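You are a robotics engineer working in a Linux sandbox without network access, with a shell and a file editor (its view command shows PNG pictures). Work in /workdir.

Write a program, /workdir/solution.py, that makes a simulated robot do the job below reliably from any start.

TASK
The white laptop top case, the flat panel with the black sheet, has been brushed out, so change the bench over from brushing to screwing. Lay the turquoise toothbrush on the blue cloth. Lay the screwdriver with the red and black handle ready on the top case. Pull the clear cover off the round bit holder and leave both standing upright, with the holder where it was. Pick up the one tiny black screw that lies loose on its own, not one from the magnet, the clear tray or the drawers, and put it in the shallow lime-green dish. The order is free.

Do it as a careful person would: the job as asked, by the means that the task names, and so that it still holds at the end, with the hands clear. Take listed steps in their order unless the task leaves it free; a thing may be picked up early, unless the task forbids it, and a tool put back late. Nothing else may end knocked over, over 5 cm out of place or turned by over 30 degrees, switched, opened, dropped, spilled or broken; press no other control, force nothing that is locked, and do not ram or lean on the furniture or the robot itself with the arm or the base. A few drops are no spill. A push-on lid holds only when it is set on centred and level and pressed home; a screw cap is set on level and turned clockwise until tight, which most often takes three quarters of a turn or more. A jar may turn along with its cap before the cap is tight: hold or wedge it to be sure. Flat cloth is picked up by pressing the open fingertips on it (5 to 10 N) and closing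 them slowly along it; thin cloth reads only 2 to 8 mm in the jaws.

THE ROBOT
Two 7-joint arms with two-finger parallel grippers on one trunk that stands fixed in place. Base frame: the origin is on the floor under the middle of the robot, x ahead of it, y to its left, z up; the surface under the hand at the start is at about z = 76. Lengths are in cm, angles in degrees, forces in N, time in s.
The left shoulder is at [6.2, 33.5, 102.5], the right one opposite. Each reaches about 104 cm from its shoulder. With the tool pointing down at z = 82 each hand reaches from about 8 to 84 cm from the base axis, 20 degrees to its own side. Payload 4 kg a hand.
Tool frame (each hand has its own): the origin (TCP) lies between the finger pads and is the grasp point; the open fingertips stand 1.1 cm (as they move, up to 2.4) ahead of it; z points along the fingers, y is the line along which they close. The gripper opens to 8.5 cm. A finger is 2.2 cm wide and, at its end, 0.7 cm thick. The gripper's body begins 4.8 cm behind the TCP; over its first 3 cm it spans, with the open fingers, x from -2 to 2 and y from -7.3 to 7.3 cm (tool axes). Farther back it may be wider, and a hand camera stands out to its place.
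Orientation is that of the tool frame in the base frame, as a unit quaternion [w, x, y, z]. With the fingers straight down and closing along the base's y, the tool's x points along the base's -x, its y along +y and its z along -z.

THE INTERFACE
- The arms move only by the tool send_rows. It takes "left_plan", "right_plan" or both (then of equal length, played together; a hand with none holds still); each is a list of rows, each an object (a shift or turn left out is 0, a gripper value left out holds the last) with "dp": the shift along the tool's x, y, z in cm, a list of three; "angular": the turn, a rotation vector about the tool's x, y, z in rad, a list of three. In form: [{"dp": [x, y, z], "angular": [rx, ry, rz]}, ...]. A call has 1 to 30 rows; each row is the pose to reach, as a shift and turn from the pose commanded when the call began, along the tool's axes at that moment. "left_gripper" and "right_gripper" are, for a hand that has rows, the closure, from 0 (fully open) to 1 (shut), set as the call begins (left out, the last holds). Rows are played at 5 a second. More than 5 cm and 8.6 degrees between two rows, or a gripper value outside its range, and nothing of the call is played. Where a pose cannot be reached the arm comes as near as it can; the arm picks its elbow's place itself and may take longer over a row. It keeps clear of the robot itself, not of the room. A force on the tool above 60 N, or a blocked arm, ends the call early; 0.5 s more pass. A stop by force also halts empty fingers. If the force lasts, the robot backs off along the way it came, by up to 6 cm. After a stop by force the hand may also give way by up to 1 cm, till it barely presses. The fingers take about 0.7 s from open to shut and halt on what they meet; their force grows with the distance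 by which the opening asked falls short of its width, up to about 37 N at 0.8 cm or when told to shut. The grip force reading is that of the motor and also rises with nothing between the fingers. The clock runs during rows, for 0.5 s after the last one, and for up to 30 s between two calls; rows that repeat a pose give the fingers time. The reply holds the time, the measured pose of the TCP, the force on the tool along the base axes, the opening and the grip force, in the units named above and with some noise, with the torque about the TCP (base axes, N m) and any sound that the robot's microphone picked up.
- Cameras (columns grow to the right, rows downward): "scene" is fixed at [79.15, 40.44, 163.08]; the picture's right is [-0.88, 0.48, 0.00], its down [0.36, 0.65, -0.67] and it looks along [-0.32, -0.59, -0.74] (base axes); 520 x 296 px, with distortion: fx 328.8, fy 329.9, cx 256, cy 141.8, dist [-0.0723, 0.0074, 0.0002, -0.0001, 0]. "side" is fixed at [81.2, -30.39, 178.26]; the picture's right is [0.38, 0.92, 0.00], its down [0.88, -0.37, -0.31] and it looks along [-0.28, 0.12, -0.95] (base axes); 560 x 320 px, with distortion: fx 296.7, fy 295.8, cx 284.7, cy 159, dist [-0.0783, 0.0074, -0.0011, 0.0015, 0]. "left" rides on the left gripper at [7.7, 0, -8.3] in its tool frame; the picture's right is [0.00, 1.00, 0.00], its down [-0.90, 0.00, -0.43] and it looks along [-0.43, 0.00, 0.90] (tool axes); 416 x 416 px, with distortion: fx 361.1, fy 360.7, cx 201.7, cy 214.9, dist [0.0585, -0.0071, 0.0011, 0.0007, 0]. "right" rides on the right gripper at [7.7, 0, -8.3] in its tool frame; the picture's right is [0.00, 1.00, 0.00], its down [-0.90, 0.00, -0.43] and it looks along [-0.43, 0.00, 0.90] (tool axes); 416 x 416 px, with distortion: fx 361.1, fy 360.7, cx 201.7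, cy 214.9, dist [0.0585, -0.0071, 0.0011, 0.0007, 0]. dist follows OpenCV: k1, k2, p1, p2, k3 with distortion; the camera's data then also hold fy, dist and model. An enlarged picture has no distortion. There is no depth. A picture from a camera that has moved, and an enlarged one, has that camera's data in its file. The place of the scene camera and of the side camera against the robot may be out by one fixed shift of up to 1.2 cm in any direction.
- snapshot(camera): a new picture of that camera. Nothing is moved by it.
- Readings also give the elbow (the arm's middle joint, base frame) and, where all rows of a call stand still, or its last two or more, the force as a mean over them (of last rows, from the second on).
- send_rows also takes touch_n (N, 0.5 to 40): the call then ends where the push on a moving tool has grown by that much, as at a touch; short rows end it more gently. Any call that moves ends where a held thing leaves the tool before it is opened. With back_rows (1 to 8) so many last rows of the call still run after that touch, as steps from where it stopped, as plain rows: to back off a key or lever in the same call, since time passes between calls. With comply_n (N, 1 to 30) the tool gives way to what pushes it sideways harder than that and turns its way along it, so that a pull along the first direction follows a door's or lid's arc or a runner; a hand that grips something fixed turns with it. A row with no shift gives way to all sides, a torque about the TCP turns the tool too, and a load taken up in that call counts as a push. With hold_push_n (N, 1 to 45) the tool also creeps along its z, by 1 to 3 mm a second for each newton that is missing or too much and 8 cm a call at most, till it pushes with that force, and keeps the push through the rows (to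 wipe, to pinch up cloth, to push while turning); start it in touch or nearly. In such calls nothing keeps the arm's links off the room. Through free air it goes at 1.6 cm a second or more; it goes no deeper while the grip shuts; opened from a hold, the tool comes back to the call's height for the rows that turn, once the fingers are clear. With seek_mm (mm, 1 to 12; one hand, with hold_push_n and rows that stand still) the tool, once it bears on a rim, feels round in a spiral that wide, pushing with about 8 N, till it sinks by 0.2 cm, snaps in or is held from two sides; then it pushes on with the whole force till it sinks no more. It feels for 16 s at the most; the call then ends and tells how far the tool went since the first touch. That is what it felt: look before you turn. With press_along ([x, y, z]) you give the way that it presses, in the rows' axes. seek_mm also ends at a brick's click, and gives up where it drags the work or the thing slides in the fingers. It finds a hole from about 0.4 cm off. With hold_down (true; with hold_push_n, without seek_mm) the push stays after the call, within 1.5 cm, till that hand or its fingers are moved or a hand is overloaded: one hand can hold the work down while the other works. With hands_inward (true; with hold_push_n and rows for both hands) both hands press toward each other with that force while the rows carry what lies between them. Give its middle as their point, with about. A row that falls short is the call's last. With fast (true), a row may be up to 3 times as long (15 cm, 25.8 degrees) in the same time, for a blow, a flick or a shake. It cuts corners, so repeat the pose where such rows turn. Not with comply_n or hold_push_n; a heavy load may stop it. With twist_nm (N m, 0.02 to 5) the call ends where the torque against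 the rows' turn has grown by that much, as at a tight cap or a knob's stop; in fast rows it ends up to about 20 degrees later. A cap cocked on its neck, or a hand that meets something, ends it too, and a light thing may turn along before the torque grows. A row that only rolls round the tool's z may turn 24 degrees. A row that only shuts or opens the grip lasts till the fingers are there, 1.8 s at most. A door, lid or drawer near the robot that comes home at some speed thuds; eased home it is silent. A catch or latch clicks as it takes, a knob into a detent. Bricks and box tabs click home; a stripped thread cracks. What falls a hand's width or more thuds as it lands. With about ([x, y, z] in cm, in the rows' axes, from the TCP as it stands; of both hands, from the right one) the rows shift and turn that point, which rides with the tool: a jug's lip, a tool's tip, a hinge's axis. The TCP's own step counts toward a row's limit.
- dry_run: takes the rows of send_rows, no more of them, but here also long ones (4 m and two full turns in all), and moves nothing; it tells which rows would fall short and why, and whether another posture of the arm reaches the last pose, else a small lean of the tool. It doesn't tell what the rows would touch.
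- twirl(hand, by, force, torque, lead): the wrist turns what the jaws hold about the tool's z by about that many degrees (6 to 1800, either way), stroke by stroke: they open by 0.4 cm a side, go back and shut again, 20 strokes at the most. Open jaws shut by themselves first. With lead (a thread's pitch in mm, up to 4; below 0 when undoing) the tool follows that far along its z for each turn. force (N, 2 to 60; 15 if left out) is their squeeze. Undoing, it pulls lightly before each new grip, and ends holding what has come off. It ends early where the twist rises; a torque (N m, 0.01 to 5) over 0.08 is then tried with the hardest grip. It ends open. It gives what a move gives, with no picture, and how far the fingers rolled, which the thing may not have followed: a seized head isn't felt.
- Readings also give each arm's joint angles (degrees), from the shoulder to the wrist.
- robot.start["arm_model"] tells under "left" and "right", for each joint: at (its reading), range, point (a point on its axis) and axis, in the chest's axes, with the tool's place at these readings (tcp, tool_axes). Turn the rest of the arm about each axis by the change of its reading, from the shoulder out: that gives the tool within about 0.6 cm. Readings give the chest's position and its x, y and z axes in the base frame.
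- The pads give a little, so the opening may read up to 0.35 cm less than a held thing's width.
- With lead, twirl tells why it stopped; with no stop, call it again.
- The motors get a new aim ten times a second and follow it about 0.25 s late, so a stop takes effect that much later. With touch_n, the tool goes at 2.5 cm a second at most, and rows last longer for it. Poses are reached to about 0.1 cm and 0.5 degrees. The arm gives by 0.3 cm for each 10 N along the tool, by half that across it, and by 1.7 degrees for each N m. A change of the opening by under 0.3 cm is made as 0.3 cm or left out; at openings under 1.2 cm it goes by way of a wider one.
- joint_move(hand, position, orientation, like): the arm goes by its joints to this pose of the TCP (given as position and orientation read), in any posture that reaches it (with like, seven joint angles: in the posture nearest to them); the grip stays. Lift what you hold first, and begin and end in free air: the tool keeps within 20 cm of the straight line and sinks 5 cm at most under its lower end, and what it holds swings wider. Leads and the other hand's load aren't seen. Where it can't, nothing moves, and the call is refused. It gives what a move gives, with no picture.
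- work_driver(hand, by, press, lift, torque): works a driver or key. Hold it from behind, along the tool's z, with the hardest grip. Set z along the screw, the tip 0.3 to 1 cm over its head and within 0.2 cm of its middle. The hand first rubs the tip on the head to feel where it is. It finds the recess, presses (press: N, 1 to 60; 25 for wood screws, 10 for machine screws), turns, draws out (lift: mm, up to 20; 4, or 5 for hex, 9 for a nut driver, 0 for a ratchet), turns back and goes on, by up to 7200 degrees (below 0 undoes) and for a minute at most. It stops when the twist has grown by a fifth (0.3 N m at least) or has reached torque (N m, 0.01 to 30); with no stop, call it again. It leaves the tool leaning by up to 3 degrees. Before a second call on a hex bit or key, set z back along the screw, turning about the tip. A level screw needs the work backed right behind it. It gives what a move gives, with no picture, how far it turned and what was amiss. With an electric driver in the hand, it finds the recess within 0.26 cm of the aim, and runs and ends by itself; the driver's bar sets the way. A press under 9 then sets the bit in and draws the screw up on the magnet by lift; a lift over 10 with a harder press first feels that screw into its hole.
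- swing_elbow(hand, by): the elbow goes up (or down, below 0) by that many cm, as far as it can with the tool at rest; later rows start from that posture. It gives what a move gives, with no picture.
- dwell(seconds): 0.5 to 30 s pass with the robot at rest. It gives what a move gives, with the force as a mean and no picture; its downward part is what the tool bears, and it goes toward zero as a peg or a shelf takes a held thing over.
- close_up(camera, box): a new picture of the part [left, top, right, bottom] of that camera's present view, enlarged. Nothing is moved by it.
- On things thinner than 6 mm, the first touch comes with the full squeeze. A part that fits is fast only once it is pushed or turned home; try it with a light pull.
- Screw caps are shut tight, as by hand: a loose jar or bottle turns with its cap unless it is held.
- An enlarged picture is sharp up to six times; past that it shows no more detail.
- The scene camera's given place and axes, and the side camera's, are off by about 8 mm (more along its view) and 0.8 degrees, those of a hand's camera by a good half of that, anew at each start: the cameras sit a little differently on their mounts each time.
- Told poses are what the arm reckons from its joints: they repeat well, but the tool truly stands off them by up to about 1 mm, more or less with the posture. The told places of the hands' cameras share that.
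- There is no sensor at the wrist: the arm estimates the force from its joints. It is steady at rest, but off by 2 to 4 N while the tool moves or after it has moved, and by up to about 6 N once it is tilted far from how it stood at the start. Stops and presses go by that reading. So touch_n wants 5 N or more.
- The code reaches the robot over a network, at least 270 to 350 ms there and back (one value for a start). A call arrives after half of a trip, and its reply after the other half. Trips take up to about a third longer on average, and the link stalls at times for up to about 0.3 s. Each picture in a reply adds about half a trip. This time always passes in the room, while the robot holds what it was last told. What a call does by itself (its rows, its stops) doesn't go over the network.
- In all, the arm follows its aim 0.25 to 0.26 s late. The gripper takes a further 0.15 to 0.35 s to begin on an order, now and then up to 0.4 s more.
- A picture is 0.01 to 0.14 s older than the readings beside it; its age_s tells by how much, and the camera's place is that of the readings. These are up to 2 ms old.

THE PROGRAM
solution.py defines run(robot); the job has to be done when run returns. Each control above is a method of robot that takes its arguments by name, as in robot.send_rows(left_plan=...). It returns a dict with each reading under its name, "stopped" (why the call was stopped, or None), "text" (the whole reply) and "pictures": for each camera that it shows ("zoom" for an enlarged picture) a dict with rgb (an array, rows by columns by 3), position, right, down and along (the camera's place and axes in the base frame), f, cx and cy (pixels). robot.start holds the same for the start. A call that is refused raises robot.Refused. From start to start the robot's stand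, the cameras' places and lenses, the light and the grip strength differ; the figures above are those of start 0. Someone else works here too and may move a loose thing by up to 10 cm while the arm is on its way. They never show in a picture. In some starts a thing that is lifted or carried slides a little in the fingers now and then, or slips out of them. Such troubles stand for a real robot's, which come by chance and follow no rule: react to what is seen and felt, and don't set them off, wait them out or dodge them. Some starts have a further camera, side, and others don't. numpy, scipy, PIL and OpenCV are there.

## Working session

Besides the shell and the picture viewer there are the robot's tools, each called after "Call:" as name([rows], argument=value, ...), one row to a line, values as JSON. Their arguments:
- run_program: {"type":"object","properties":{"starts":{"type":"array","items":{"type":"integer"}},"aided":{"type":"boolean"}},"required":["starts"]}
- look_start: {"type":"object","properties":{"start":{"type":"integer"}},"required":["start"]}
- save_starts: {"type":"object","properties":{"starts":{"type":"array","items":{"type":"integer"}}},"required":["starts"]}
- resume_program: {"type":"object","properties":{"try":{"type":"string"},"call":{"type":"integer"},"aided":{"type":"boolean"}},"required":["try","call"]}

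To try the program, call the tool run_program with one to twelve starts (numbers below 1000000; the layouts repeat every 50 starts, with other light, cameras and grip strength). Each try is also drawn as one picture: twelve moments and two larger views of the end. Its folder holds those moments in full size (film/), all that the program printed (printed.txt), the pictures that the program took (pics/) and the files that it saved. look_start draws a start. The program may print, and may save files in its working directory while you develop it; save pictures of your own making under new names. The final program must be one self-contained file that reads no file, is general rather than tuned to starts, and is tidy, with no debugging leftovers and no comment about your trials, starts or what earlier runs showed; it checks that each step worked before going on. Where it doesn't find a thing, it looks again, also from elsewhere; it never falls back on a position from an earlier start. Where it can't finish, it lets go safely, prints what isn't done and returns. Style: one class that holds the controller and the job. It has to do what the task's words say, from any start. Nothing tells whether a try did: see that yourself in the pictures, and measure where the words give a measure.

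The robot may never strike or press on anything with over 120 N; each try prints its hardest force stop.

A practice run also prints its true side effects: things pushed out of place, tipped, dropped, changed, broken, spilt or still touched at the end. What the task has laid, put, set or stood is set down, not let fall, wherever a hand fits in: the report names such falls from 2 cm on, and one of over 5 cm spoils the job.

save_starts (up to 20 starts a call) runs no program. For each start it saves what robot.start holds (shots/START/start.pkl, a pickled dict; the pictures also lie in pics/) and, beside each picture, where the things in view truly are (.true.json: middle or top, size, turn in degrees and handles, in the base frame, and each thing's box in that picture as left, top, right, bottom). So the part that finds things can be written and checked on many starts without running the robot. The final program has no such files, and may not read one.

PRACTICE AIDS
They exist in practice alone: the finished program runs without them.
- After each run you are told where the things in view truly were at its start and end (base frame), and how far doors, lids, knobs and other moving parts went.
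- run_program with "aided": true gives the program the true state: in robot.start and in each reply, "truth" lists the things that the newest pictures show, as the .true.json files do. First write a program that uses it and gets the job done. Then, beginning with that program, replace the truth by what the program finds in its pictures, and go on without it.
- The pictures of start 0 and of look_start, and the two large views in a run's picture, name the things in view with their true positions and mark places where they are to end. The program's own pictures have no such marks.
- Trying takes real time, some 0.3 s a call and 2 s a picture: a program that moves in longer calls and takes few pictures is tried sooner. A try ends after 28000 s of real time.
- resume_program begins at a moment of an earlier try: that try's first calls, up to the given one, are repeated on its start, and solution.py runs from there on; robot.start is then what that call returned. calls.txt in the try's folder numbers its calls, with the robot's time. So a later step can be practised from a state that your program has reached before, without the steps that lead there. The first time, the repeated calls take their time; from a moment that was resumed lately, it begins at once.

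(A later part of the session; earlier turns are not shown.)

Call:
run_program(starts=[0,1,3,4,7,10,11,12,14,15,16,17])

```text
start 0: the program ran to its end; ended at 393 s after 225 calls; force stops 0; side effects: none; picture: runs/012_start0/film.png
truly, at the start (base frame, cm): old toothbrush middle [71.0, -19.3, 77.3], turned 37.0 degrees; microfibre cloth middle [52.3, 13.8, 76.3], its own corners [[43.4, 22.0, 76.3], [44.1, 5.4, 76.3], [60.7, 5.8, 76.3], [60.1, 22.4, 76.3]], 100% lying open; red precision screwdriver middle [62.1, -2.0, 76.8], turned -90.0 degrees; laptop top case middle [83.3, -12.1, 76.8], turned -93.0 degrees; bit holder middle [46.0, -40.0, 78.3], turned -90.0 degrees; green parts dish middle [50.0, -22.0, 76.9], turned -90.0 degrees; clear bit cover middle [46.0, -40.0, 82.9], turned -90.0 degrees; touchpad bracket middle [69.8, 0.2, 76.2], turned -94.0 degrees; antistatic wrap middle [92.2, 13.1, 99.3], its own corners [[87.0, 22.0, 100.5], [83.3, 8.7, 96.1], [97.2, 6.9, 93.3], [100.8, 19.3, 99.5]], 70% lying open; top tower drawer middle [91.5, 16.5, 96.7], slid to 0.0 (shut 0.0, open 9.5); laptop fan middle [64.9, -44.8, 77.2], turned to -0.0 degrees (shut 0.0, open 360.0); vibration motor middle [78.6, 16.4, 76.7], turned -177.0 degrees; screw tray middle [76.3, 21.0, 77.6], turned -109.0 degrees; keyboard ribbon middle [76.8, -13.5, 77.2], its own corners [[71.8, -12.2, 76.5], [71.8, -14.6, 76.9], [81.8, -14.9, 77.0], [82.0, -12.5, 77.0]], 100% lying open; fourth tower drawer middle [91.5, 16.3, 92.0], slid to 0.0 (shut 0.0, open 9.5); steel fixing tab middle [79.9, 15.0, 76.5], turned -30.0 degrees
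truly, at the end (base frame, cm): old toothbrush middle [52.2, 13.5, 77.3], turned 45.0 degrees; microfibre cloth middle [52.3, 13.8, 76.3], its own corners [[43.4, 22.0, 76.3], [44.1, 5.4, 76.3], [60.7, 5.8, 76.3], [60.1, 22.4, 76.3]], 100% lying open; red precision screwdriver middle [83.8, -5.0, 77.5], turned -69.0 degrees; laptop top case middle [83.3, -12.1, 76.8], turned -93.0 degrees; bit holder middle [46.2, -40.1, 78.3], turned -91.0 degrees; green parts dish middle [50.0, -22.0, 76.9], turned -90.0 degrees; driver bit middle [45.2, -41.1, 80.9], turned -91.0 degrees; driver bit middle [46.2, -41.5, 80.9], turned -91.0 degrees; driver bit middle [44.8, -40.1, 80.9], turned -91.0 degrees; driver bit middle [47.2, -41.1, 80.9], turned -91.0 degrees; driver bit middle [45.2, -39.1, 80.9], turned -91.0 degrees; driver bit middle [47.6, -40.1, 80.9], turned -91.0 degrees; driver bit middle [46.2, -38.7, 80.9], turned -91.0 degrees; driver bit middle [47.2, -39.1, 80.9], turned -91.0 degrees; clear bit cover middle [38.6, -35.2, 80.1], turned -91.0 degrees; laptop fan middle [64.9, -44.8, 77.2], turned to -0.0 degrees (shut 0.0, open 360.0)
truly, parts that move: top tower drawer slides from 0 (shut) to 95 (open) mm: 0 at the start, 0 to 0 on the way, 0 at the end; laptop fan turns from 0 (shut) to 360 (open) degrees: -0 at the start, -0 to -0 on the way, -0 at the end; fourth tower drawer slides from 0 (shut) to 95 (open) mm: 0 at the start, 0 to 0 on the way, 0 at the end; laptop lid turns from 0 (shut) to 130 (open) degrees: 108.5 at the start, 108.5 to 108.5 on the way, 108.5 at the end; spray button slides from 0 (shut) to 2 (open) mm: -0 at the start, -0 to -0 on the way, -0 at the end; regulator power button slides from 0 (shut) to 2 (open) mm: -0 at the start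, -0 to -0 on the way, -0 at the end; second tower drawer slides from 0 (shut) to 95 (open) mm: 56 at the start, 56 to 56 on the way, 56 at the end
Not done: stand the cover beside the bit holder (there is no pose to look from).

start 1: the program ran to its end; ended at 367 s after 207 calls; force stops 0; side effects: none; picture: runs/012_start1/film.png
truly, at the start (base frame, cm): old toothbrush middle [76.0, -29.3, 77.3], turned 37.0 degrees; microfibre cloth middle [57.3, 3.8, 76.3], its own corners [[48.4, 12.0, 76.3], [49.1, -4.6, 76.3], [65.7, -4.2, 76.3], [65.1, 12.4, 76.3]], 100% lying open; red precision screwdriver middle [67.1, -12.0, 76.8], turned -90.0 degrees; laptop top case middle [88.3, -22.1, 76.8], turned -93.0 degrees; bit holder middle [51.0, -50.0, 78.3], turned -90.0 degrees; green parts dish middle [55.0, -32.0, 76.9], turned -90.0 degrees; clear bit cover middle [51.0, -50.0, 82.9], turned -90.0 degrees; laptop fan middle [69.9, -54.8, 77.2], turned to -0.0 degrees (shut 0.0, open 360.0)
truly, at the end (base frame, cm): old toothbrush middle [57.3, 3.8, 77.3], turned 45.0 degrees; microfibre cloth middle [57.3, 3.7, 76.3], its own corners [[48.4, 11.9, 76.3], [49.1, -4.7, 76.3], [65.7, -4.2, 76.3], [65.1, 12.4, 76.3]], 100% lying open; red precision screwdriver middle [88.7, -14.9, 77.4], turned -68.0 degrees; laptop top case middle [88.3, -22.1, 76.8], turned -93.0 degrees; bit holder middle [51.0, -50.0, 78.3], turned -90.0 degrees; green parts dish middle [55.0, -32.1, 76.9], turned -90.0 degrees; clear bit cover middle [43.7, -45.5, 80.1], turned -91.0 degrees; laptop fan middle [69.9, -54.8, 77.2], turned to -0.0 degrees (shut 0.0, open 360.0)
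truly, parts that move: laptop fan turns from 0 (shut) to 360 (open) degrees: -0 at the start, -0 to -0 on the way, -0 at the end; top tower drawer slides from 0 (shut) to 95 (open) mm: 0 at the start, 0 to 0 on the way, 0 at the end; fourth tower drawer slides from 0 (shut) to 95 (open) mm: 0 at the start, 0 to 0 on the way, 0 at the end; second tower drawer slides from 0 (shut) to 95 (open) mm: 56 at the start, 56 to 56 on the way, 56 at the end; spray button slides from 0 (shut) to 2 (open) mm: -0 at the start, -0 to -0 on the way, -0 at the end; laptop lid turns from 0 (shut) to 130 (open) degrees: 108.5 at the start, 108.5 to 108.5 on the way, 108.5 at the end
The bench is changed over.

start 3: the program ran to its end; ended at 395 s after 224 calls; force stops 0; side effects: none; picture: runs/012_start3/film.png
truly, at the start (base frame, cm): old toothbrush middle [71.0, -24.3, 77.3], turned 37.0 degrees; microfibre cloth middle [52.3, 8.8, 76.3], its own corners [[43.4, 17.0, 76.3], [44.1, 0.4, 76.3], [60.7, 0.8, 76.3], [60.1, 17.4, 76.3]], 100% lying open; red precision screwdriver middle [62.1, -7.0, 76.8], turned -90.0 degrees; laptop top case middle [83.3, -17.1, 76.8], turned -93.0 degrees; bit holder middle [46.0, -45.0, 78.3], turned -90.0 degrees; green parts dish middle [50.0, -27.0, 76.9], turned -90.0 degrees; clear bit cover middle [46.0, -45.0, 82.9], turned -90.0 degrees
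truly, at the end (base frame, cm): old toothbrush middle [52.3, 8.9, 77.3], turned 48.0 degrees; microfibre cloth middle [52.3, 8.8, 76.3], its own corners [[43.4, 17.0, 76.3], [44.1, 0.4, 76.3], [60.7, 0.8, 76.3], [60.1, 17.4, 76.3]], 100% lying open; red precision screwdriver middle [83.7, -9.9, 77.5], turned -66.0 degrees; laptop top case middle [83.3, -17.1, 76.8], turned -93.0 degrees; bit holder middle [46.2, -45.1, 78.3], turned -91.0 degrees; green parts dish middle [50.0, -26.9, 76.9], turned -90.0 degrees; driver bit middle [45.1, -46.1, 80.9], turned -91.0 degrees; driver bit middle [46.1, -46.5, 80.9], turned -91.0 degrees; driver bit middle [44.8, -45.1, 80.9], turned -91.0 degrees; driver bit middle [47.1, -46.1, 80.9], turned -91.0 degrees; driver bit middle [45.2, -44.1, 80.9], turned -91.0 degrees; driver bit middle [47.6, -45.1, 80.9], turned -91.0 degrees; driver bit middle [46.2, -43.7, 80.9], turned -91.0 degrees; driver bit middle [47.2, -44.1, 80.9], turned -91.0 degrees; clear bit cover middle [38.5, -39.8, 80.1], turned -93.0 degrees; laptop fan middle [64.9, -49.8, 77.2], turned to -0.0 degrees (shut 0.0, open 360.0)
truly, parts that move: laptop fan turns from 0 (shut) to 360 (open) degrees: -0 at the start, -0 to -0 on the way, -0 at the end; laptop lid turns from 0 (shut) to 130 (open) degrees: 108.5 at the start, 108.5 to 108.5 on the way, 108.5 at the end; spray button slides from 0 (shut) to 2 (open) mm: -0 at the start, -0 to -0 on the way, -0 at the end; top tower drawer slides from 0 (shut) to 95 (open) mm: 0 at the start, 0 to 0 on the way, 0 at the end; regulator power button slides from 0 (shut) to 2 (open) mm: -0 at the start, -0 to -0 on the way, -0 at the end; fourth tower drawer slides from 0 (shut) to 95 (open) mm: 0 at the start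, 0 to 0 on the way, 0 at the end; second tower drawer slides from 0 (shut) to 95 (open) mm: 56 at the start, 56 to 56 on the way, 56 at the end; tape roll turns from 0 (shut) to 360 (open) degrees: -0 at the start, -0 to -0 on the way, -0 at the end
Not done: stand the cover beside the bit holder (there is no pose to look from).

start 4: the program ran to its end; ended at 380 s after 207 calls; force stops 0; side effects: none; picture: runs/012_start4/film.png
truly, at the start (base frame, cm): old toothbrush middle [81.0, -24.3, 77.3], turned 37.0 degrees; microfibre cloth middle [62.3, 8.8, 76.3], its own corners [[53.4, 17.0, 76.3], [54.1, 0.4, 76.3], [70.7, 0.8, 76.3], [70.1, 17.4, 76.3]], 100% lying open; red precision screwdriver middle [72.1, -7.0, 76.8], turned -90.0 degrees; laptop top case middle [93.3, -17.1, 76.8], turned -93.0 degrees; bit holder middle [56.0, -45.0, 78.3], turned -90.0 degrees; green parts dish middle [60.0, -27.0, 76.9], turned -90.0 degrees; clear bit cover middle [56.0, -45.0, 82.9], turned -90.0 degrees; touchpad bracket middle [79.8, -4.8, 76.2], turned -94.0 degrees
truly, at the end (base frame, cm): old toothbrush middle [62.4, 8.6, 77.3], turned 45.0 degrees; microfibre cloth middle [62.3, 8.7, 76.3], its own corners [[53.4, 16.9, 76.3], [54.0, 0.3, 76.3], [70.6, 0.7, 76.3], [70.1, 17.3, 76.3]], 100% lying open; red precision screwdriver middle [93.5, -10.1, 77.5], turned -69.0 degrees; laptop top case middle [93.3, -17.1, 76.8], turned -93.0 degrees; bit holder middle [56.0, -45.0, 78.3], turned -90.0 degrees; green parts dish middle [60.0, -27.1, 76.9], turned -90.0 degrees; clear bit cover middle [48.2, -41.1, 80.1], turned -89.0 degrees; laptop fan middle [74.9, -49.8, 77.2], turned to -0.0 degrees (shut 0.0, open 360.0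)
truly, parts that move: laptop fan turns from 0 (shut) to 360 (open) degrees: -0 at the start, -0 to -0 on the way, -0 at the end; top tower drawer slides from 0 (shut) to 95 (open) mm: 0 at the start, 0 to 0 on the way, 0 at the end; fourth tower drawer slides from 0 (shut) to 95 (open) mm: 0 at the start, 0 to 0 on the way, 0 at the end; second tower drawer slides from 0 (shut) to 95 (open) mm: 56 at the start, 56 to 56 on the way, 56 at the end; spray button slides from 0 (shut) to 2 (open) mm: -0 at the start, -0 to -0 on the way, -0 at the end; laptop lid turns from 0 (shut) to 130 (open) degrees: 108.5 at the start, 108.5 to 108.5 on the way, 108.5 at the end
The bench is changed over.

start 7: the program ran to its end; ended at 381 s after 205 calls; force stops 0; side effects: none; picture: runs/012_start7/film.png
truly, at the start (base frame, cm): old toothbrush middle [76.0, -29.3, 77.3], turned 37.0 degrees; microfibre cloth middle [57.3, 3.8, 76.3], its own corners [[48.4, 12.0, 76.3], [49.1, -4.6, 76.3], [65.7, -4.2, 76.3], [65.1, 12.4, 76.3]], 100% lying open; red precision screwdriver middle [67.1, -12.0, 76.8], turned -90.0 degrees; laptop top case middle [88.3, -22.1, 76.8], turned -93.0 degrees; bit holder middle [51.0, -50.0, 78.3], turned -90.0 degrees; green parts dish middle [55.0, -32.0, 76.9], turned -90.0 degrees; clear bit cover middle [51.0, -50.0, 82.9], turned -90.0 degrees
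truly, at the end (base frame, cm): old toothbrush middle [57.3, 3.9, 77.3], turned 45.0 degrees; microfibre cloth middle [57.3, 3.8, 76.3], its own corners [[48.4, 12.0, 76.3], [49.0, -4.6, 76.3], [65.7, -4.2, 76.3], [65.1, 12.4, 76.3]], 100% lying open; red precision screwdriver middle [88.7, -14.8, 77.5], turned -67.0 degrees; laptop top case middle [88.3, -22.1, 76.8], turned -93.0 degrees; bit holder middle [51.0, -50.0, 78.3], turned -90.0 degrees; green parts dish middle [55.0, -32.2, 76.9], turned -90.0 degrees; clear bit cover middle [43.6, -45.4, 80.1], turned -90.0 degrees; laptop fan middle [69.9, -54.8, 77.2], turned to -0.0 degrees (shut 0.0, open 360.0)
truly, parts that move: laptop fan turns from 0 (shut) to 360 (open) degrees: -0 at the start, -0 to -0 on the way, -0 at the end; laptop lid turns from 0 (shut) to 130 (open) degrees: 108.5 at the start, 108.5 to 108.5 on the way, 108.5 at the end; top tower drawer slides from 0 (shut) to 95 (open) mm: 0 at the start, 0 to 0 on the way, 0 at the end; fourth tower drawer slides from 0 (shut) to 95 (open) mm: 0 at the start, 0 to 0 on the way, 0 at the end; regulator power button slides from 0 (shut) to 2 (open) mm: -0 at the start, -0 to -0 on the way, -0 at the end; second tower drawer slides from 0 (shut) to 95 (open) mm: 56 at the start, 56 to 56 on the way, 56 at the end; spray button slides from 0 (shut) to 2 (open) mm: -0 at the start, -0 to -0 on the way, -0 at the end
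The bench is changed over.

start 10: the program ran to its end; ended at 372 s after 206 calls; force stops 0; side effects: none; picture: runs/012_start10/film.png
truly, at the start (base frame, cm): old toothbrush middle [81.0, -24.3, 77.3], turned 37.0 degrees; microfibre cloth middle [62.3, 8.8, 76.3], its own corners [[53.4, 17.0, 76.3], [54.1, 0.4, 76.3], [70.7, 0.8, 76.3], [70.1, 17.4, 76.3]], 100% lying open; red precision screwdriver middle [72.1, -7.0, 76.8], turned -90.0 degrees; laptop top case middle [93.3, -17.1, 76.8], turned -93.0 degrees; bit holder middle [56.0, -45.0, 78.3], turned -90.0 degrees; green parts dish middle [60.0, -27.0, 76.9], turned -90.0 degrees; clear bit cover middle [56.0, -45.0, 82.9], turned -90.0 degrees; laptop fan middle [74.9, -49.8, 77.2], turned to -0.0 degrees (shut 0.0, open 360.0); touchpad bracket middle [79.8, -4.8, 76.2], turned -94.0 degrees; opened laptop middle [76.7, -59.3, 76.9], turned -100.0 degrees; hard drive middle [80.4, -53.2, 77.8], turned -78.0 degrees
truly, at the end (base frame, cm): old toothbrush middle [62.4, 8.9, 77.3], turned 44.0 degrees; microfibre cloth middle [62.3, 8.8, 76.3], its own corners [[53.4, 17.0, 76.3], [54.1, 0.4, 76.3], [70.7, 0.8, 76.3], [70.1, 17.4, 76.3]], 100% lying open; red precision screwdriver middle [93.6, -9.8, 77.5], turned -69.0 degrees; laptop top case middle [93.3, -17.1, 76.8], turned -93.0 degrees; bit holder middle [55.9, -45.0, 78.3], turned -89.0 degrees; green parts dish middle [60.0, -27.2, 76.9], turned -90.0 degrees; clear bit cover middle [48.2, -40.8, 80.1], turned -89.0 degrees; laptop fan middle [74.9, -49.8, 77.2], turned to -0.0 degrees (shut 0.0, open 360.0)
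truly, parts that move: laptop fan turns from 0 (shut) to 360 (open) degrees: -0 at the start, -0 to -0 on the way, -0 at the end; top tower drawer slides from 0 (shut) to 95 (open) mm: 0 at the start, 0 to 0 on the way, 0 at the end; fourth tower drawer slides from 0 (shut) to 95 (open) mm: 0 at the start, 0 to 0 on the way, 0 at the end; second tower drawer slides from 0 (shut) to 95 (open) mm: 56 at the start, 56 to 56 on the way, 56 at the end; spray button slides from 0 (shut) to 2 (open) mm: -0 at the start, -0 to -0 on the way, -0 at the end; laptop lid turns from 0 (shut) to 130 (open) degrees: 108.5 at the start, 108.5 to 108.5 on the way, 108.5 at the end
The bench is changed over.

start 11: the program ran to its end; ended at 395 s after 225 calls; force stops 0; side effects: none; picture: runs/012_start11/film.png
truly, at the start (base frame, cm): old toothbrush middle [76.0, -24.3, 77.3], turned 37.0 degrees; microfibre cloth middle [57.3, 8.8, 76.3], its own corners [[48.4, 17.0, 76.3], [49.1, 0.4, 76.3], [65.7, 0.8, 76.3], [65.1, 17.4, 76.3]], 100% lying open; red precision screwdriver middle [67.1, -7.0, 76.8], turned -90.0 degrees; laptop top case middle [88.3, -17.1, 76.8], turned -93.0 degrees; bit holder middle [51.0, -45.0, 78.3], turned -90.0 degrees; green parts dish middle [55.0, -27.0, 76.9], turned -90.0 degrees; clear bit cover middle [51.0, -45.0, 82.9], turned -90.0 degrees; laptop fan middle [69.9, -49.8, 77.2], turned to -0.0 degrees (shut 0.0, open 360.0)
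truly, at the end (base frame, cm): old toothbrush middle [57.4, 8.6, 77.3], turned 46.0 degrees; microfibre cloth middle [57.2, 8.8, 76.3], its own corners [[48.4, 17.0, 76.3], [49.0, 0.4, 76.3], [65.6, 0.8, 76.3], [65.1, 17.4, 76.3]], 100% lying open; red precision screwdriver middle [88.7, -10.1, 77.5], turned -69.0 degrees; laptop top case middle [88.3, -17.1, 76.8], turned -93.0 degrees; bit holder middle [51.2, -45.1, 78.3], turned -90.0 degrees; green parts dish middle [55.0, -26.6, 76.9], turned -90.0 degrees; driver bit middle [50.2, -46.1, 80.9], turned -90.0 degrees; driver bit middle [51.2, -46.5, 80.9], turned -90.0 degrees; driver bit middle [49.8, -45.1, 80.9], turned -90.0 degrees; driver bit middle [52.2, -46.1, 80.9], turned -90.0 degrees; driver bit middle [50.2, -44.1, 80.9], turned -90.0 degrees; driver bit middle [52.6, -45.1, 80.9], turned -90.0 degrees; driver bit middle [51.2, -43.7, 80.9], turned -90.0 degrees; driver bit middle [52.1, -44.1, 80.9], turned -90.0 degrees; clear bit cover middle [43.6, -40.8, 80.1], turned -91.0 degrees; laptop fan middle [69.9, -49.8, 77.2], turned to -0.0 degrees (shut 0.0, open 360.0)
truly, parts that move: laptop fan turns from 0 (shut) to 360 (open) degrees: -0 at the start, -0 to -0 on the way, -0 at the end; laptop lid turns from 0 (shut) to 130 (open) degrees: 108.5 at the start, 108.5 to 108.5 on the way, 108.5 at the end; spray button slides from 0 (shut) to 2 (open) mm: -0 at the start, -0 to -0 on the way, -0 at the end; top tower drawer slides from 0 (shut) to 95 (open) mm: 0 at the start, 0 to 0 on the way, 0 at the end; regulator power button slides from 0 (shut) to 2 (open) mm: -0 at the start, -0 to -0 on the way, -0 at the end; fourth tower drawer slides from 0 (shut) to 95 (open) mm: 0 at the start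, 0 to 0 on the way, 0 at the end; second tower drawer slides from 0 (shut) to 95 (open) mm: 56 at the start, 56 to 56 on the way, 56 at the end; third tower drawer slides from 0 (shut) to 95 (open) mm: 0 at the start, 0 to 0 on the way, 0 at the end
Not done: stand the cover beside the bit holder (there is no pose to look from).

start 12: the program ran to its end; ended at 406 s after 225 calls; force stops 0; side effects: none; picture: runs/012_start12/film.png
truly, at the start (base frame, cm): old toothbrush middle [71.0, -19.3, 77.3], turned 37.0 degrees; microfibre cloth middle [52.3, 13.8, 76.3], its own corners [[43.4, 22.0, 76.3], [44.1, 5.4, 76.3], [60.7, 5.8, 76.3], [60.1, 22.4, 76.3]], 100% lying open; red precision screwdriver middle [62.1, -2.0, 76.8], turned -90.0 degrees; laptop top case middle [83.3, -12.1, 76.8], turned -93.0 degrees; bit holder middle [46.0, -40.0, 78.3], turned -90.0 degrees; green parts dish middle [50.0, -22.0, 76.9], turned -90.0 degrees; clear bit cover middle [46.0, -40.0, 82.9], turned -90.0 degrees; laptop fan middle [64.9, -44.8, 77.2], turned to -0.0 degrees (shut 0.0, open 360.0); hard drive middle [70.4, -48.2, 77.8], turned -78.0 degrees; opened laptop middle [66.7, -54.3, 76.9], turned -100.0 degrees; laptop lid middle [78.9, -56.5, 86.6], turned to 108.5 degrees (shut 0.0, open 130.0)
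truly, at the end (base frame, cm): old toothbrush middle [52.3, 14.0, 77.3], turned 45.0 degrees; microfibre cloth middle [52.3, 13.7, 76.3], its own corners [[43.4, 22.0, 76.3], [44.0, 5.3, 76.3], [60.7, 5.8, 76.3], [60.1, 22.4, 76.3]], 100% lying open; red precision screwdriver middle [83.7, -4.7, 77.5], turned -70.0 degrees; laptop top case middle [83.3, -12.1, 76.8], turned -93.0 degrees; bit holder middle [46.0, -40.0, 78.3], turned -90.0 degrees; green parts dish middle [50.0, -22.2, 76.9], turned -90.0 degrees; driver bit middle [45.0, -41.0, 80.9], turned -90.0 degrees; driver bit middle [46.0, -41.4, 80.9], turned -90.0 degrees; driver bit middle [44.6, -40.0, 80.9], turned -90.0 degrees; driver bit middle [47.0, -41.0, 80.9], turned -90.0 degrees; driver bit middle [45.0, -39.0, 80.9], turned -90.0 degrees; driver bit middle [47.4, -40.0, 80.9], turned -90.0 degrees; driver bit middle [46.0, -38.6, 80.9], turned -90.0 degrees; driver bit middle [46.9, -39.0, 80.9], turned -90.0 degrees; clear bit cover middle [38.7, -35.5, 80.1], turned -90.0 degrees; laptop fan middle [64.9, -44.8, 77.2], turned to -0.0 degrees (shut 0.0, open 360.0)
truly, parts that move: laptop fan turns from 0 (shut) to 360 (open) degrees: -0 at the start, -0 to -0 on the way, -0 at the end; laptop lid turns from 0 (shut) to 130 (open) degrees: 108.5 at the start, 108.5 to 108.5 on the way, 108.5 at the end; spray button slides from 0 (shut) to 2 (open) mm: -0 at the start, -0 to -0 on the way, -0 at the end; top tower drawer slides from 0 (shut) to 95 (open) mm: 0 at the start, 0 to 0 on the way, 0 at the end; regulator power button slides from 0 (shut) to 2 (open) mm: -0 at the start, -0 to -0 on the way, -0 at the end; fourth tower drawer slides from 0 (shut) to 95 (open) mm: 0 at the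 start, 0 to 0 on the way, 0 at the end; second tower drawer slides from 0 (shut) to 95 (open) mm: 56 at the start, 56 to 56 on the way, 56 at the end
Not done: stand the cover beside the bit holder (there is no pose to look from).

start 14: the program ran to its end; ended at 407 s after 223 calls; force stops 0; side effects: none; picture: runs/012_start14/film.png
truly, at the start (base frame, cm): old toothbrush middle [76.0, -19.3, 77.3], turned 37.0 degrees; microfibre cloth middle [57.3, 13.8, 76.3], its own corners [[48.4, 22.0, 76.3], [49.1, 5.4, 76.3], [65.7, 5.8, 76.3], [65.1, 22.4, 76.3]], 100% lying open; red precision screwdriver middle [67.1, -2.0, 76.8], turned -90.0 degrees; laptop top case middle [88.3, -12.1, 76.8], turned -93.0 degrees; bit holder middle [51.0, -40.0, 78.3], turned -90.0 degrees; green parts dish middle [55.0, -22.0, 76.9], turned -90.0 degrees; clear bit cover middle [51.0, -40.0, 82.9], turned -90.0 degrees; laptop fan middle [69.9, -44.8, 77.2], turned to -0.0 degrees (shut 0.0, open 360.0); touchpad bracket middle [74.8, 0.2, 76.2], turned -94.0 degrees; hard drive middle [75.4, -48.2, 77.8], turned -78.0 degrees; opened laptop middle [71.7, -54.3, 76.9], turned -100.0 degrees; laptop lid middle [83.9, -56.5, 86.6], turned to 108.5 degrees (shut 0.0, open 130.0); keyboard ribbon middle [81.8, -13.5, 77.2], its own corners [[76.8, -12.2, 76.5], [76.8, -14.6, 76.9], [86.8, -14.9, 77.0], [87.0, -12.5, 77.0]], 100% lying open
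truly, at the end (base frame, cm): old toothbrush middle [57.2, 13.6, 77.3], turned 45.0 degrees; microfibre cloth middle [57.2, 13.8, 76.3], its own corners [[48.4, 22.0, 76.3], [48.9, 5.5, 76.3], [65.5, 5.7, 76.3], [65.1, 22.3, 76.3]], 100% lying open; red precision screwdriver middle [88.7, -5.1, 77.5], turned -68.0 degrees; laptop top case middle [88.3, -12.1, 76.8], turned -93.0 degrees; bit holder middle [51.1, -40.1, 78.3], turned -90.0 degrees; green parts dish middle [55.0, -21.8, 76.9], turned -90.0 degrees; driver bit middle [50.1, -41.0, 80.9], turned -90.0 degrees; driver bit middle [51.1, -41.5, 80.9], turned -90.0 degrees; driver bit middle [49.7, -40.1, 80.9], turned -90.0 degrees; driver bit middle [52.1, -41.1, 80.9], turned -90.0 degrees; driver bit middle [50.1, -39.1, 80.9], turned -90.0 degrees; driver bit middle [52.5, -40.1, 80.9], turned -90.0 degrees; driver bit middle [51.1, -38.7, 80.9], turned -90.0 degrees; driver bit middle [52.1, -39.1, 80.9], turned -90.0 degrees; clear bit cover middle [43.5, -36.0, 80.1], turned -90.0 degrees; laptop fan middle [69.9, -44.8, 77.2], turned to -0.0 degrees (shut 0.0, open 360.0)
truly, parts that move: laptop fan turns from 0 (shut) to 360 (open) degrees: -0 at the start, -0 to -0 on the way, -0 at the end; laptop lid turns from 0 (shut) to 130 (open) degrees: 108.5 at the start, 108.5 to 108.5 on the way, 108.5 at the end; spray button slides from 0 (shut) to 2 (open) mm: -0 at the start, -0 to -0 on the way, -0 at the end; top tower drawer slides from 0 (shut) to 95 (open) mm: 0 at the start, 0 to 0 on the way, 0 at the end; regulator power button slides from 0 (shut) to 2 (open) mm: -0 at the start, -0 to -0 on the way, -0 at the end; fourth tower drawer slides from 0 (shut) to 95 (open) mm: 0 at the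 start, 0 to 0 on the way, 0 at the end; second tower drawer slides from 0 (shut) to 95 (open) mm: 56 at the start, 56 to 56 on the way, 56 at the end
Not done: stand the cover beside the bit holder (there is no pose to look from).

start 15: the program ran to its end; ended at 396 s after 224 calls; force stops 0; side effects: none; picture: runs/012_start15/film.png
truly, at the start (base frame, cm): old toothbrush middle [71.0, -24.3, 77.3], turned 37.0 degrees; microfibre cloth middle [52.3, 8.8, 76.3], its own corners [[43.4, 17.0, 76.3], [44.1, 0.4, 76.3], [60.7, 0.8, 76.3], [60.1, 17.4, 76.3]], 100% lying open; red precision screwdriver middle [62.1, -7.0, 76.8], turned -90.0 degrees; laptop top case middle [83.3, -17.1, 76.8], turned -93.0 degrees; bit holder middle [46.0, -45.0, 78.3], turned -90.0 degrees; green parts dish middle [50.0, -27.0, 76.9], turned -90.0 degrees; clear bit cover middle [46.0, -45.0, 82.9], turned -90.0 degrees; laptop fan middle [64.9, -49.8, 77.2], turned to -0.0 degrees (shut 0.0, open 360.0); opened laptop middle [66.7, -59.3, 76.9], turned -100.0 degrees; hard drive middle [70.4, -53.2, 77.8], turned -78.0 degrees
truly, at the end (base frame, cm): old toothbrush middle [52.4, 8.8, 77.3], turned 46.0 degrees; microfibre cloth middle [52.3, 8.8, 76.3], its own corners [[43.4, 17.0, 76.3], [44.1, 0.4, 76.3], [60.7, 0.8, 76.3], [60.1, 17.4, 76.3]], 100% lying open; red precision screwdriver middle [83.7, -10.0, 77.5], turned -69.0 degrees; laptop top case middle [83.3, -17.1, 76.8], turned -93.0 degrees; bit holder middle [46.1, -45.1, 78.3], turned -92.0 degrees; green parts dish middle [50.0, -27.0, 76.9], turned -90.0 degrees; driver bit middle [45.1, -46.1, 80.9], turned -92.0 degrees; driver bit middle [46.1, -46.5, 80.9],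 turned -92.0 degrees; driver bit middle [44.7, -45.1, 80.9], turned -92.0 degrees; driver bit middle [47.1, -46.1, 80.9], turned -92.0 degrees; driver bit middle [45.2, -44.1, 80.9], turned -92.0 degrees; driver bit middle [47.5, -45.2, 80.9], turned -92.0 degrees; driver bit middle [46.2, -43.7, 80.9], turned -92.0 degrees; driver bit middle [47.2, -44.2, 80.9], turned -92.0 degrees; clear bit cover middle [38.8, -40.4, 80.1], turned -92.0 degrees; laptop fan middle [64.9, -49.8, 77.2], turned to -0.0 degrees (shut 0.0, open 360.0)
truly, parts that move: laptop fan turns from 0 (shut) to 360 (open) degrees: -0 at the start, -0 to -0 on the way, -0 at the end; laptop lid turns from 0 (shut) to 130 (open) degrees: 108.5 at the start, 108.5 to 108.5 on the way, 108.5 at the end; spray button slides from 0 (shut) to 2 (open) mm: -0 at the start, -0 to -0 on the way, -0 at the end; top tower drawer slides from 0 (shut) to 95 (open) mm: 0 at the start, 0 to 0 on the way, 0 at the end; regulator power button slides from 0 (shut) to 2 (open) mm: -0 at the start, -0 to -0 on the way, -0 at the end; fourth tower drawer slides from 0 (shut) to 95 (open) mm: 0 at the start, 0 to 0 on the way, 0 at the end; second tower drawer slides from 0 (shut) to 95 (open) mm: 56 at the start, 56 to 56 on the way, 56 at the end
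Not done: stand the cover beside the bit holder (there is no pose to look from).

start 16: the program ran to its end; ended at 417 s after 230 calls; force stops 0; side effects: none; picture: runs/012_start16/film.png
truly, at the start (base frame, cm): old toothbrush middle [81.0, -24.3, 77.3], turned 37.0 degrees; microfibre cloth middle [62.3, 8.8, 76.3], its own corners [[53.4, 17.0, 76.3], [54.1, 0.4, 76.3], [70.7, 0.8, 76.3], [70.1, 17.4, 76.3]], 100% lying open; red precision screwdriver middle [72.1, -7.0, 76.8], turned -90.0 degrees; laptop top case middle [93.3, -17.1, 76.8], turned -93.0 degrees; bit holder middle [56.0, -45.0, 78.3], turned -90.0 degrees; green parts dish middle [60.0, -27.0, 76.9], turned -90.0 degrees; clear bit cover middle [56.0, -45.0, 82.9], turned -90.0 degrees; touchpad bracket middle [79.8, -4.8, 76.2], turned -94.0 degrees
truly, at the end (base frame, cm): old toothbrush middle [62.3, 8.8, 77.3], turned 45.0 degrees; microfibre cloth middle [62.3, 8.8, 76.3], its own corners [[53.4, 17.0, 76.3], [54.0, 0.4, 76.3], [70.7, 0.8, 76.3], [70.1, 17.4, 76.3]], 100% lying open; red precision screwdriver middle [93.6, -9.8, 77.5], turned -69.0 degrees; laptop top case middle [93.3, -17.1, 76.8], turned -93.0 degrees; bit holder middle [56.0, -45.0, 78.3], turned -90.0 degrees; green parts dish middle [60.0, -26.8, 76.9], turned -90.0 degrees; clear bit cover middle [48.1, -40.8, 80.1], turned -88.0 degrees; laptop fan middle [74.9, -49.8, 77.2], turned to -0.0 degrees (shut 0.0, open 360.0)
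truly, parts that move: laptop fan turns from 0 (shut) to 360 (open) degrees: -0 at the start, -0 to -0 on the way, -0 at the end; top tower drawer slides from 0 (shut) to 95 (open) mm: 0 at the start, 0 to 0 on the way, 0 at the end; fourth tower drawer slides from 0 (shut) to 95 (open) mm: 0 at the start, 0 to 0 on the way, 0 at the end; second tower drawer slides from 0 (shut) to 95 (open) mm: 56 at the start, 56 to 56 on the way, 56 at the end; spray button slides from 0 (shut) to 2 (open) mm: -0 at the start, -0 to -0 on the way, -0 at the end; laptop lid turns from 0 (shut) to 130 (open) degrees: 108.5 at the start, 108.5 to 108.5 on the way, 108.5 at the end
The bench is changed over.

start 17: the program ran to its end; ended at 409 s after 229 calls; force stops 0; side effects: none; picture: runs/012_start17/film.png
truly, at the start (base frame, cm): old toothbrush middle [76.0, -24.3, 77.3], turned 37.0 degrees; microfibre cloth middle [57.3, 8.8, 76.3], its own corners [[48.4, 17.0, 76.3], [49.1, 0.4, 76.3], [65.7, 0.8, 76.3], [65.1, 17.4, 76.3]], 100% lying open; red precision screwdriver middle [67.1, -7.0, 76.8], turned -90.0 degrees; laptop top case middle [88.3, -17.1, 76.8], turned -93.0 degrees; bit holder middle [51.0, -45.0, 78.3], turned -90.0 degrees; green parts dish middle [55.0, -27.0, 76.9], turned -90.0 degrees; clear bit cover middle [51.0, -45.0, 82.9], turned -90.0 degrees
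truly, at the end (base frame, cm): old toothbrush middle [57.2, 8.9, 77.3], turned 45.0 degrees; microfibre cloth middle [57.3, 8.8, 76.3], its own corners [[48.4, 17.0, 76.3], [49.1, 0.4, 76.3], [65.7, 0.8, 76.3], [65.1, 17.4, 76.3]], 100% lying open; red precision screwdriver middle [88.6, -9.8, 77.5], turned -69.0 degrees; laptop top case middle [88.3, -17.1, 76.8], turned -93.0 degrees; bit holder middle [50.9, -44.9, 78.3], turned -89.0 degrees; green parts dish middle [55.0, -26.8, 76.9], turned -90.0 degrees; driver bit middle [49.9, -45.9, 80.9], turned -89.0 degrees; driver bit middle [50.9, -46.3, 80.9], turned -89.0 degrees; driver bit middle [49.5, -44.9, 80.9], turned -89.0 degrees; driver bit middle [51.9, -45.9, 80.9], turned -89.0 degrees; driver bit middle [49.9, -43.9, 80.9], turned -89.0 degrees; driver bit middle [52.3, -44.9, 80.9], turned -89.0 degrees; driver bit middle [50.8, -43.5, 80.9], turned -89.0 degrees; driver bit middle [51.8, -43.9, 80.9], turned -89.0 degrees; clear bit cover middle [43.4, -40.6, 80.1], turned -89.0 degrees; laptop fan middle [69.9, -49.8, 77.2], turned to -0.0 degrees (shut 0.0, open 360.0)
truly, parts that move: laptop fan turns from 0 (shut) to 360 (open) degrees: -0 at the start, -0 to -0 on the way, -0 at the end; laptop lid turns from 0 (shut) to 130 (open) degrees: 108.5 at the start, 108.5 to 108.5 on the way, 108.5 at the end; spray button slides from 0 (shut) to 2 (open) mm: -0 at the start, -0 to -0 on the way, -0 at the end; top tower drawer slides from 0 (shut) to 95 (open) mm: 0 at the start, 0 to 0 on the way, 0 at the end; regulator power button slides from 0 (shut) to 2 (open) mm: -0 at the start, -0 to -0 on the way, -0 at the end; fourth tower drawer slides from 0 (shut) to 95 (open) mm: 0 at the start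, 0 to 0 on the way, 0 at the end; second tower drawer slides from 0 (shut) to 95 (open) mm: 56 at the start, 56 to 56 on the way, 56 at the end; third tower drawer slides from 0 (shut) to 95 (open) mm: 0 at the start, 0 to 0 on the way, 0 at the end
Not done: stand the cover beside the bit holder (there is no pose to look from).
```

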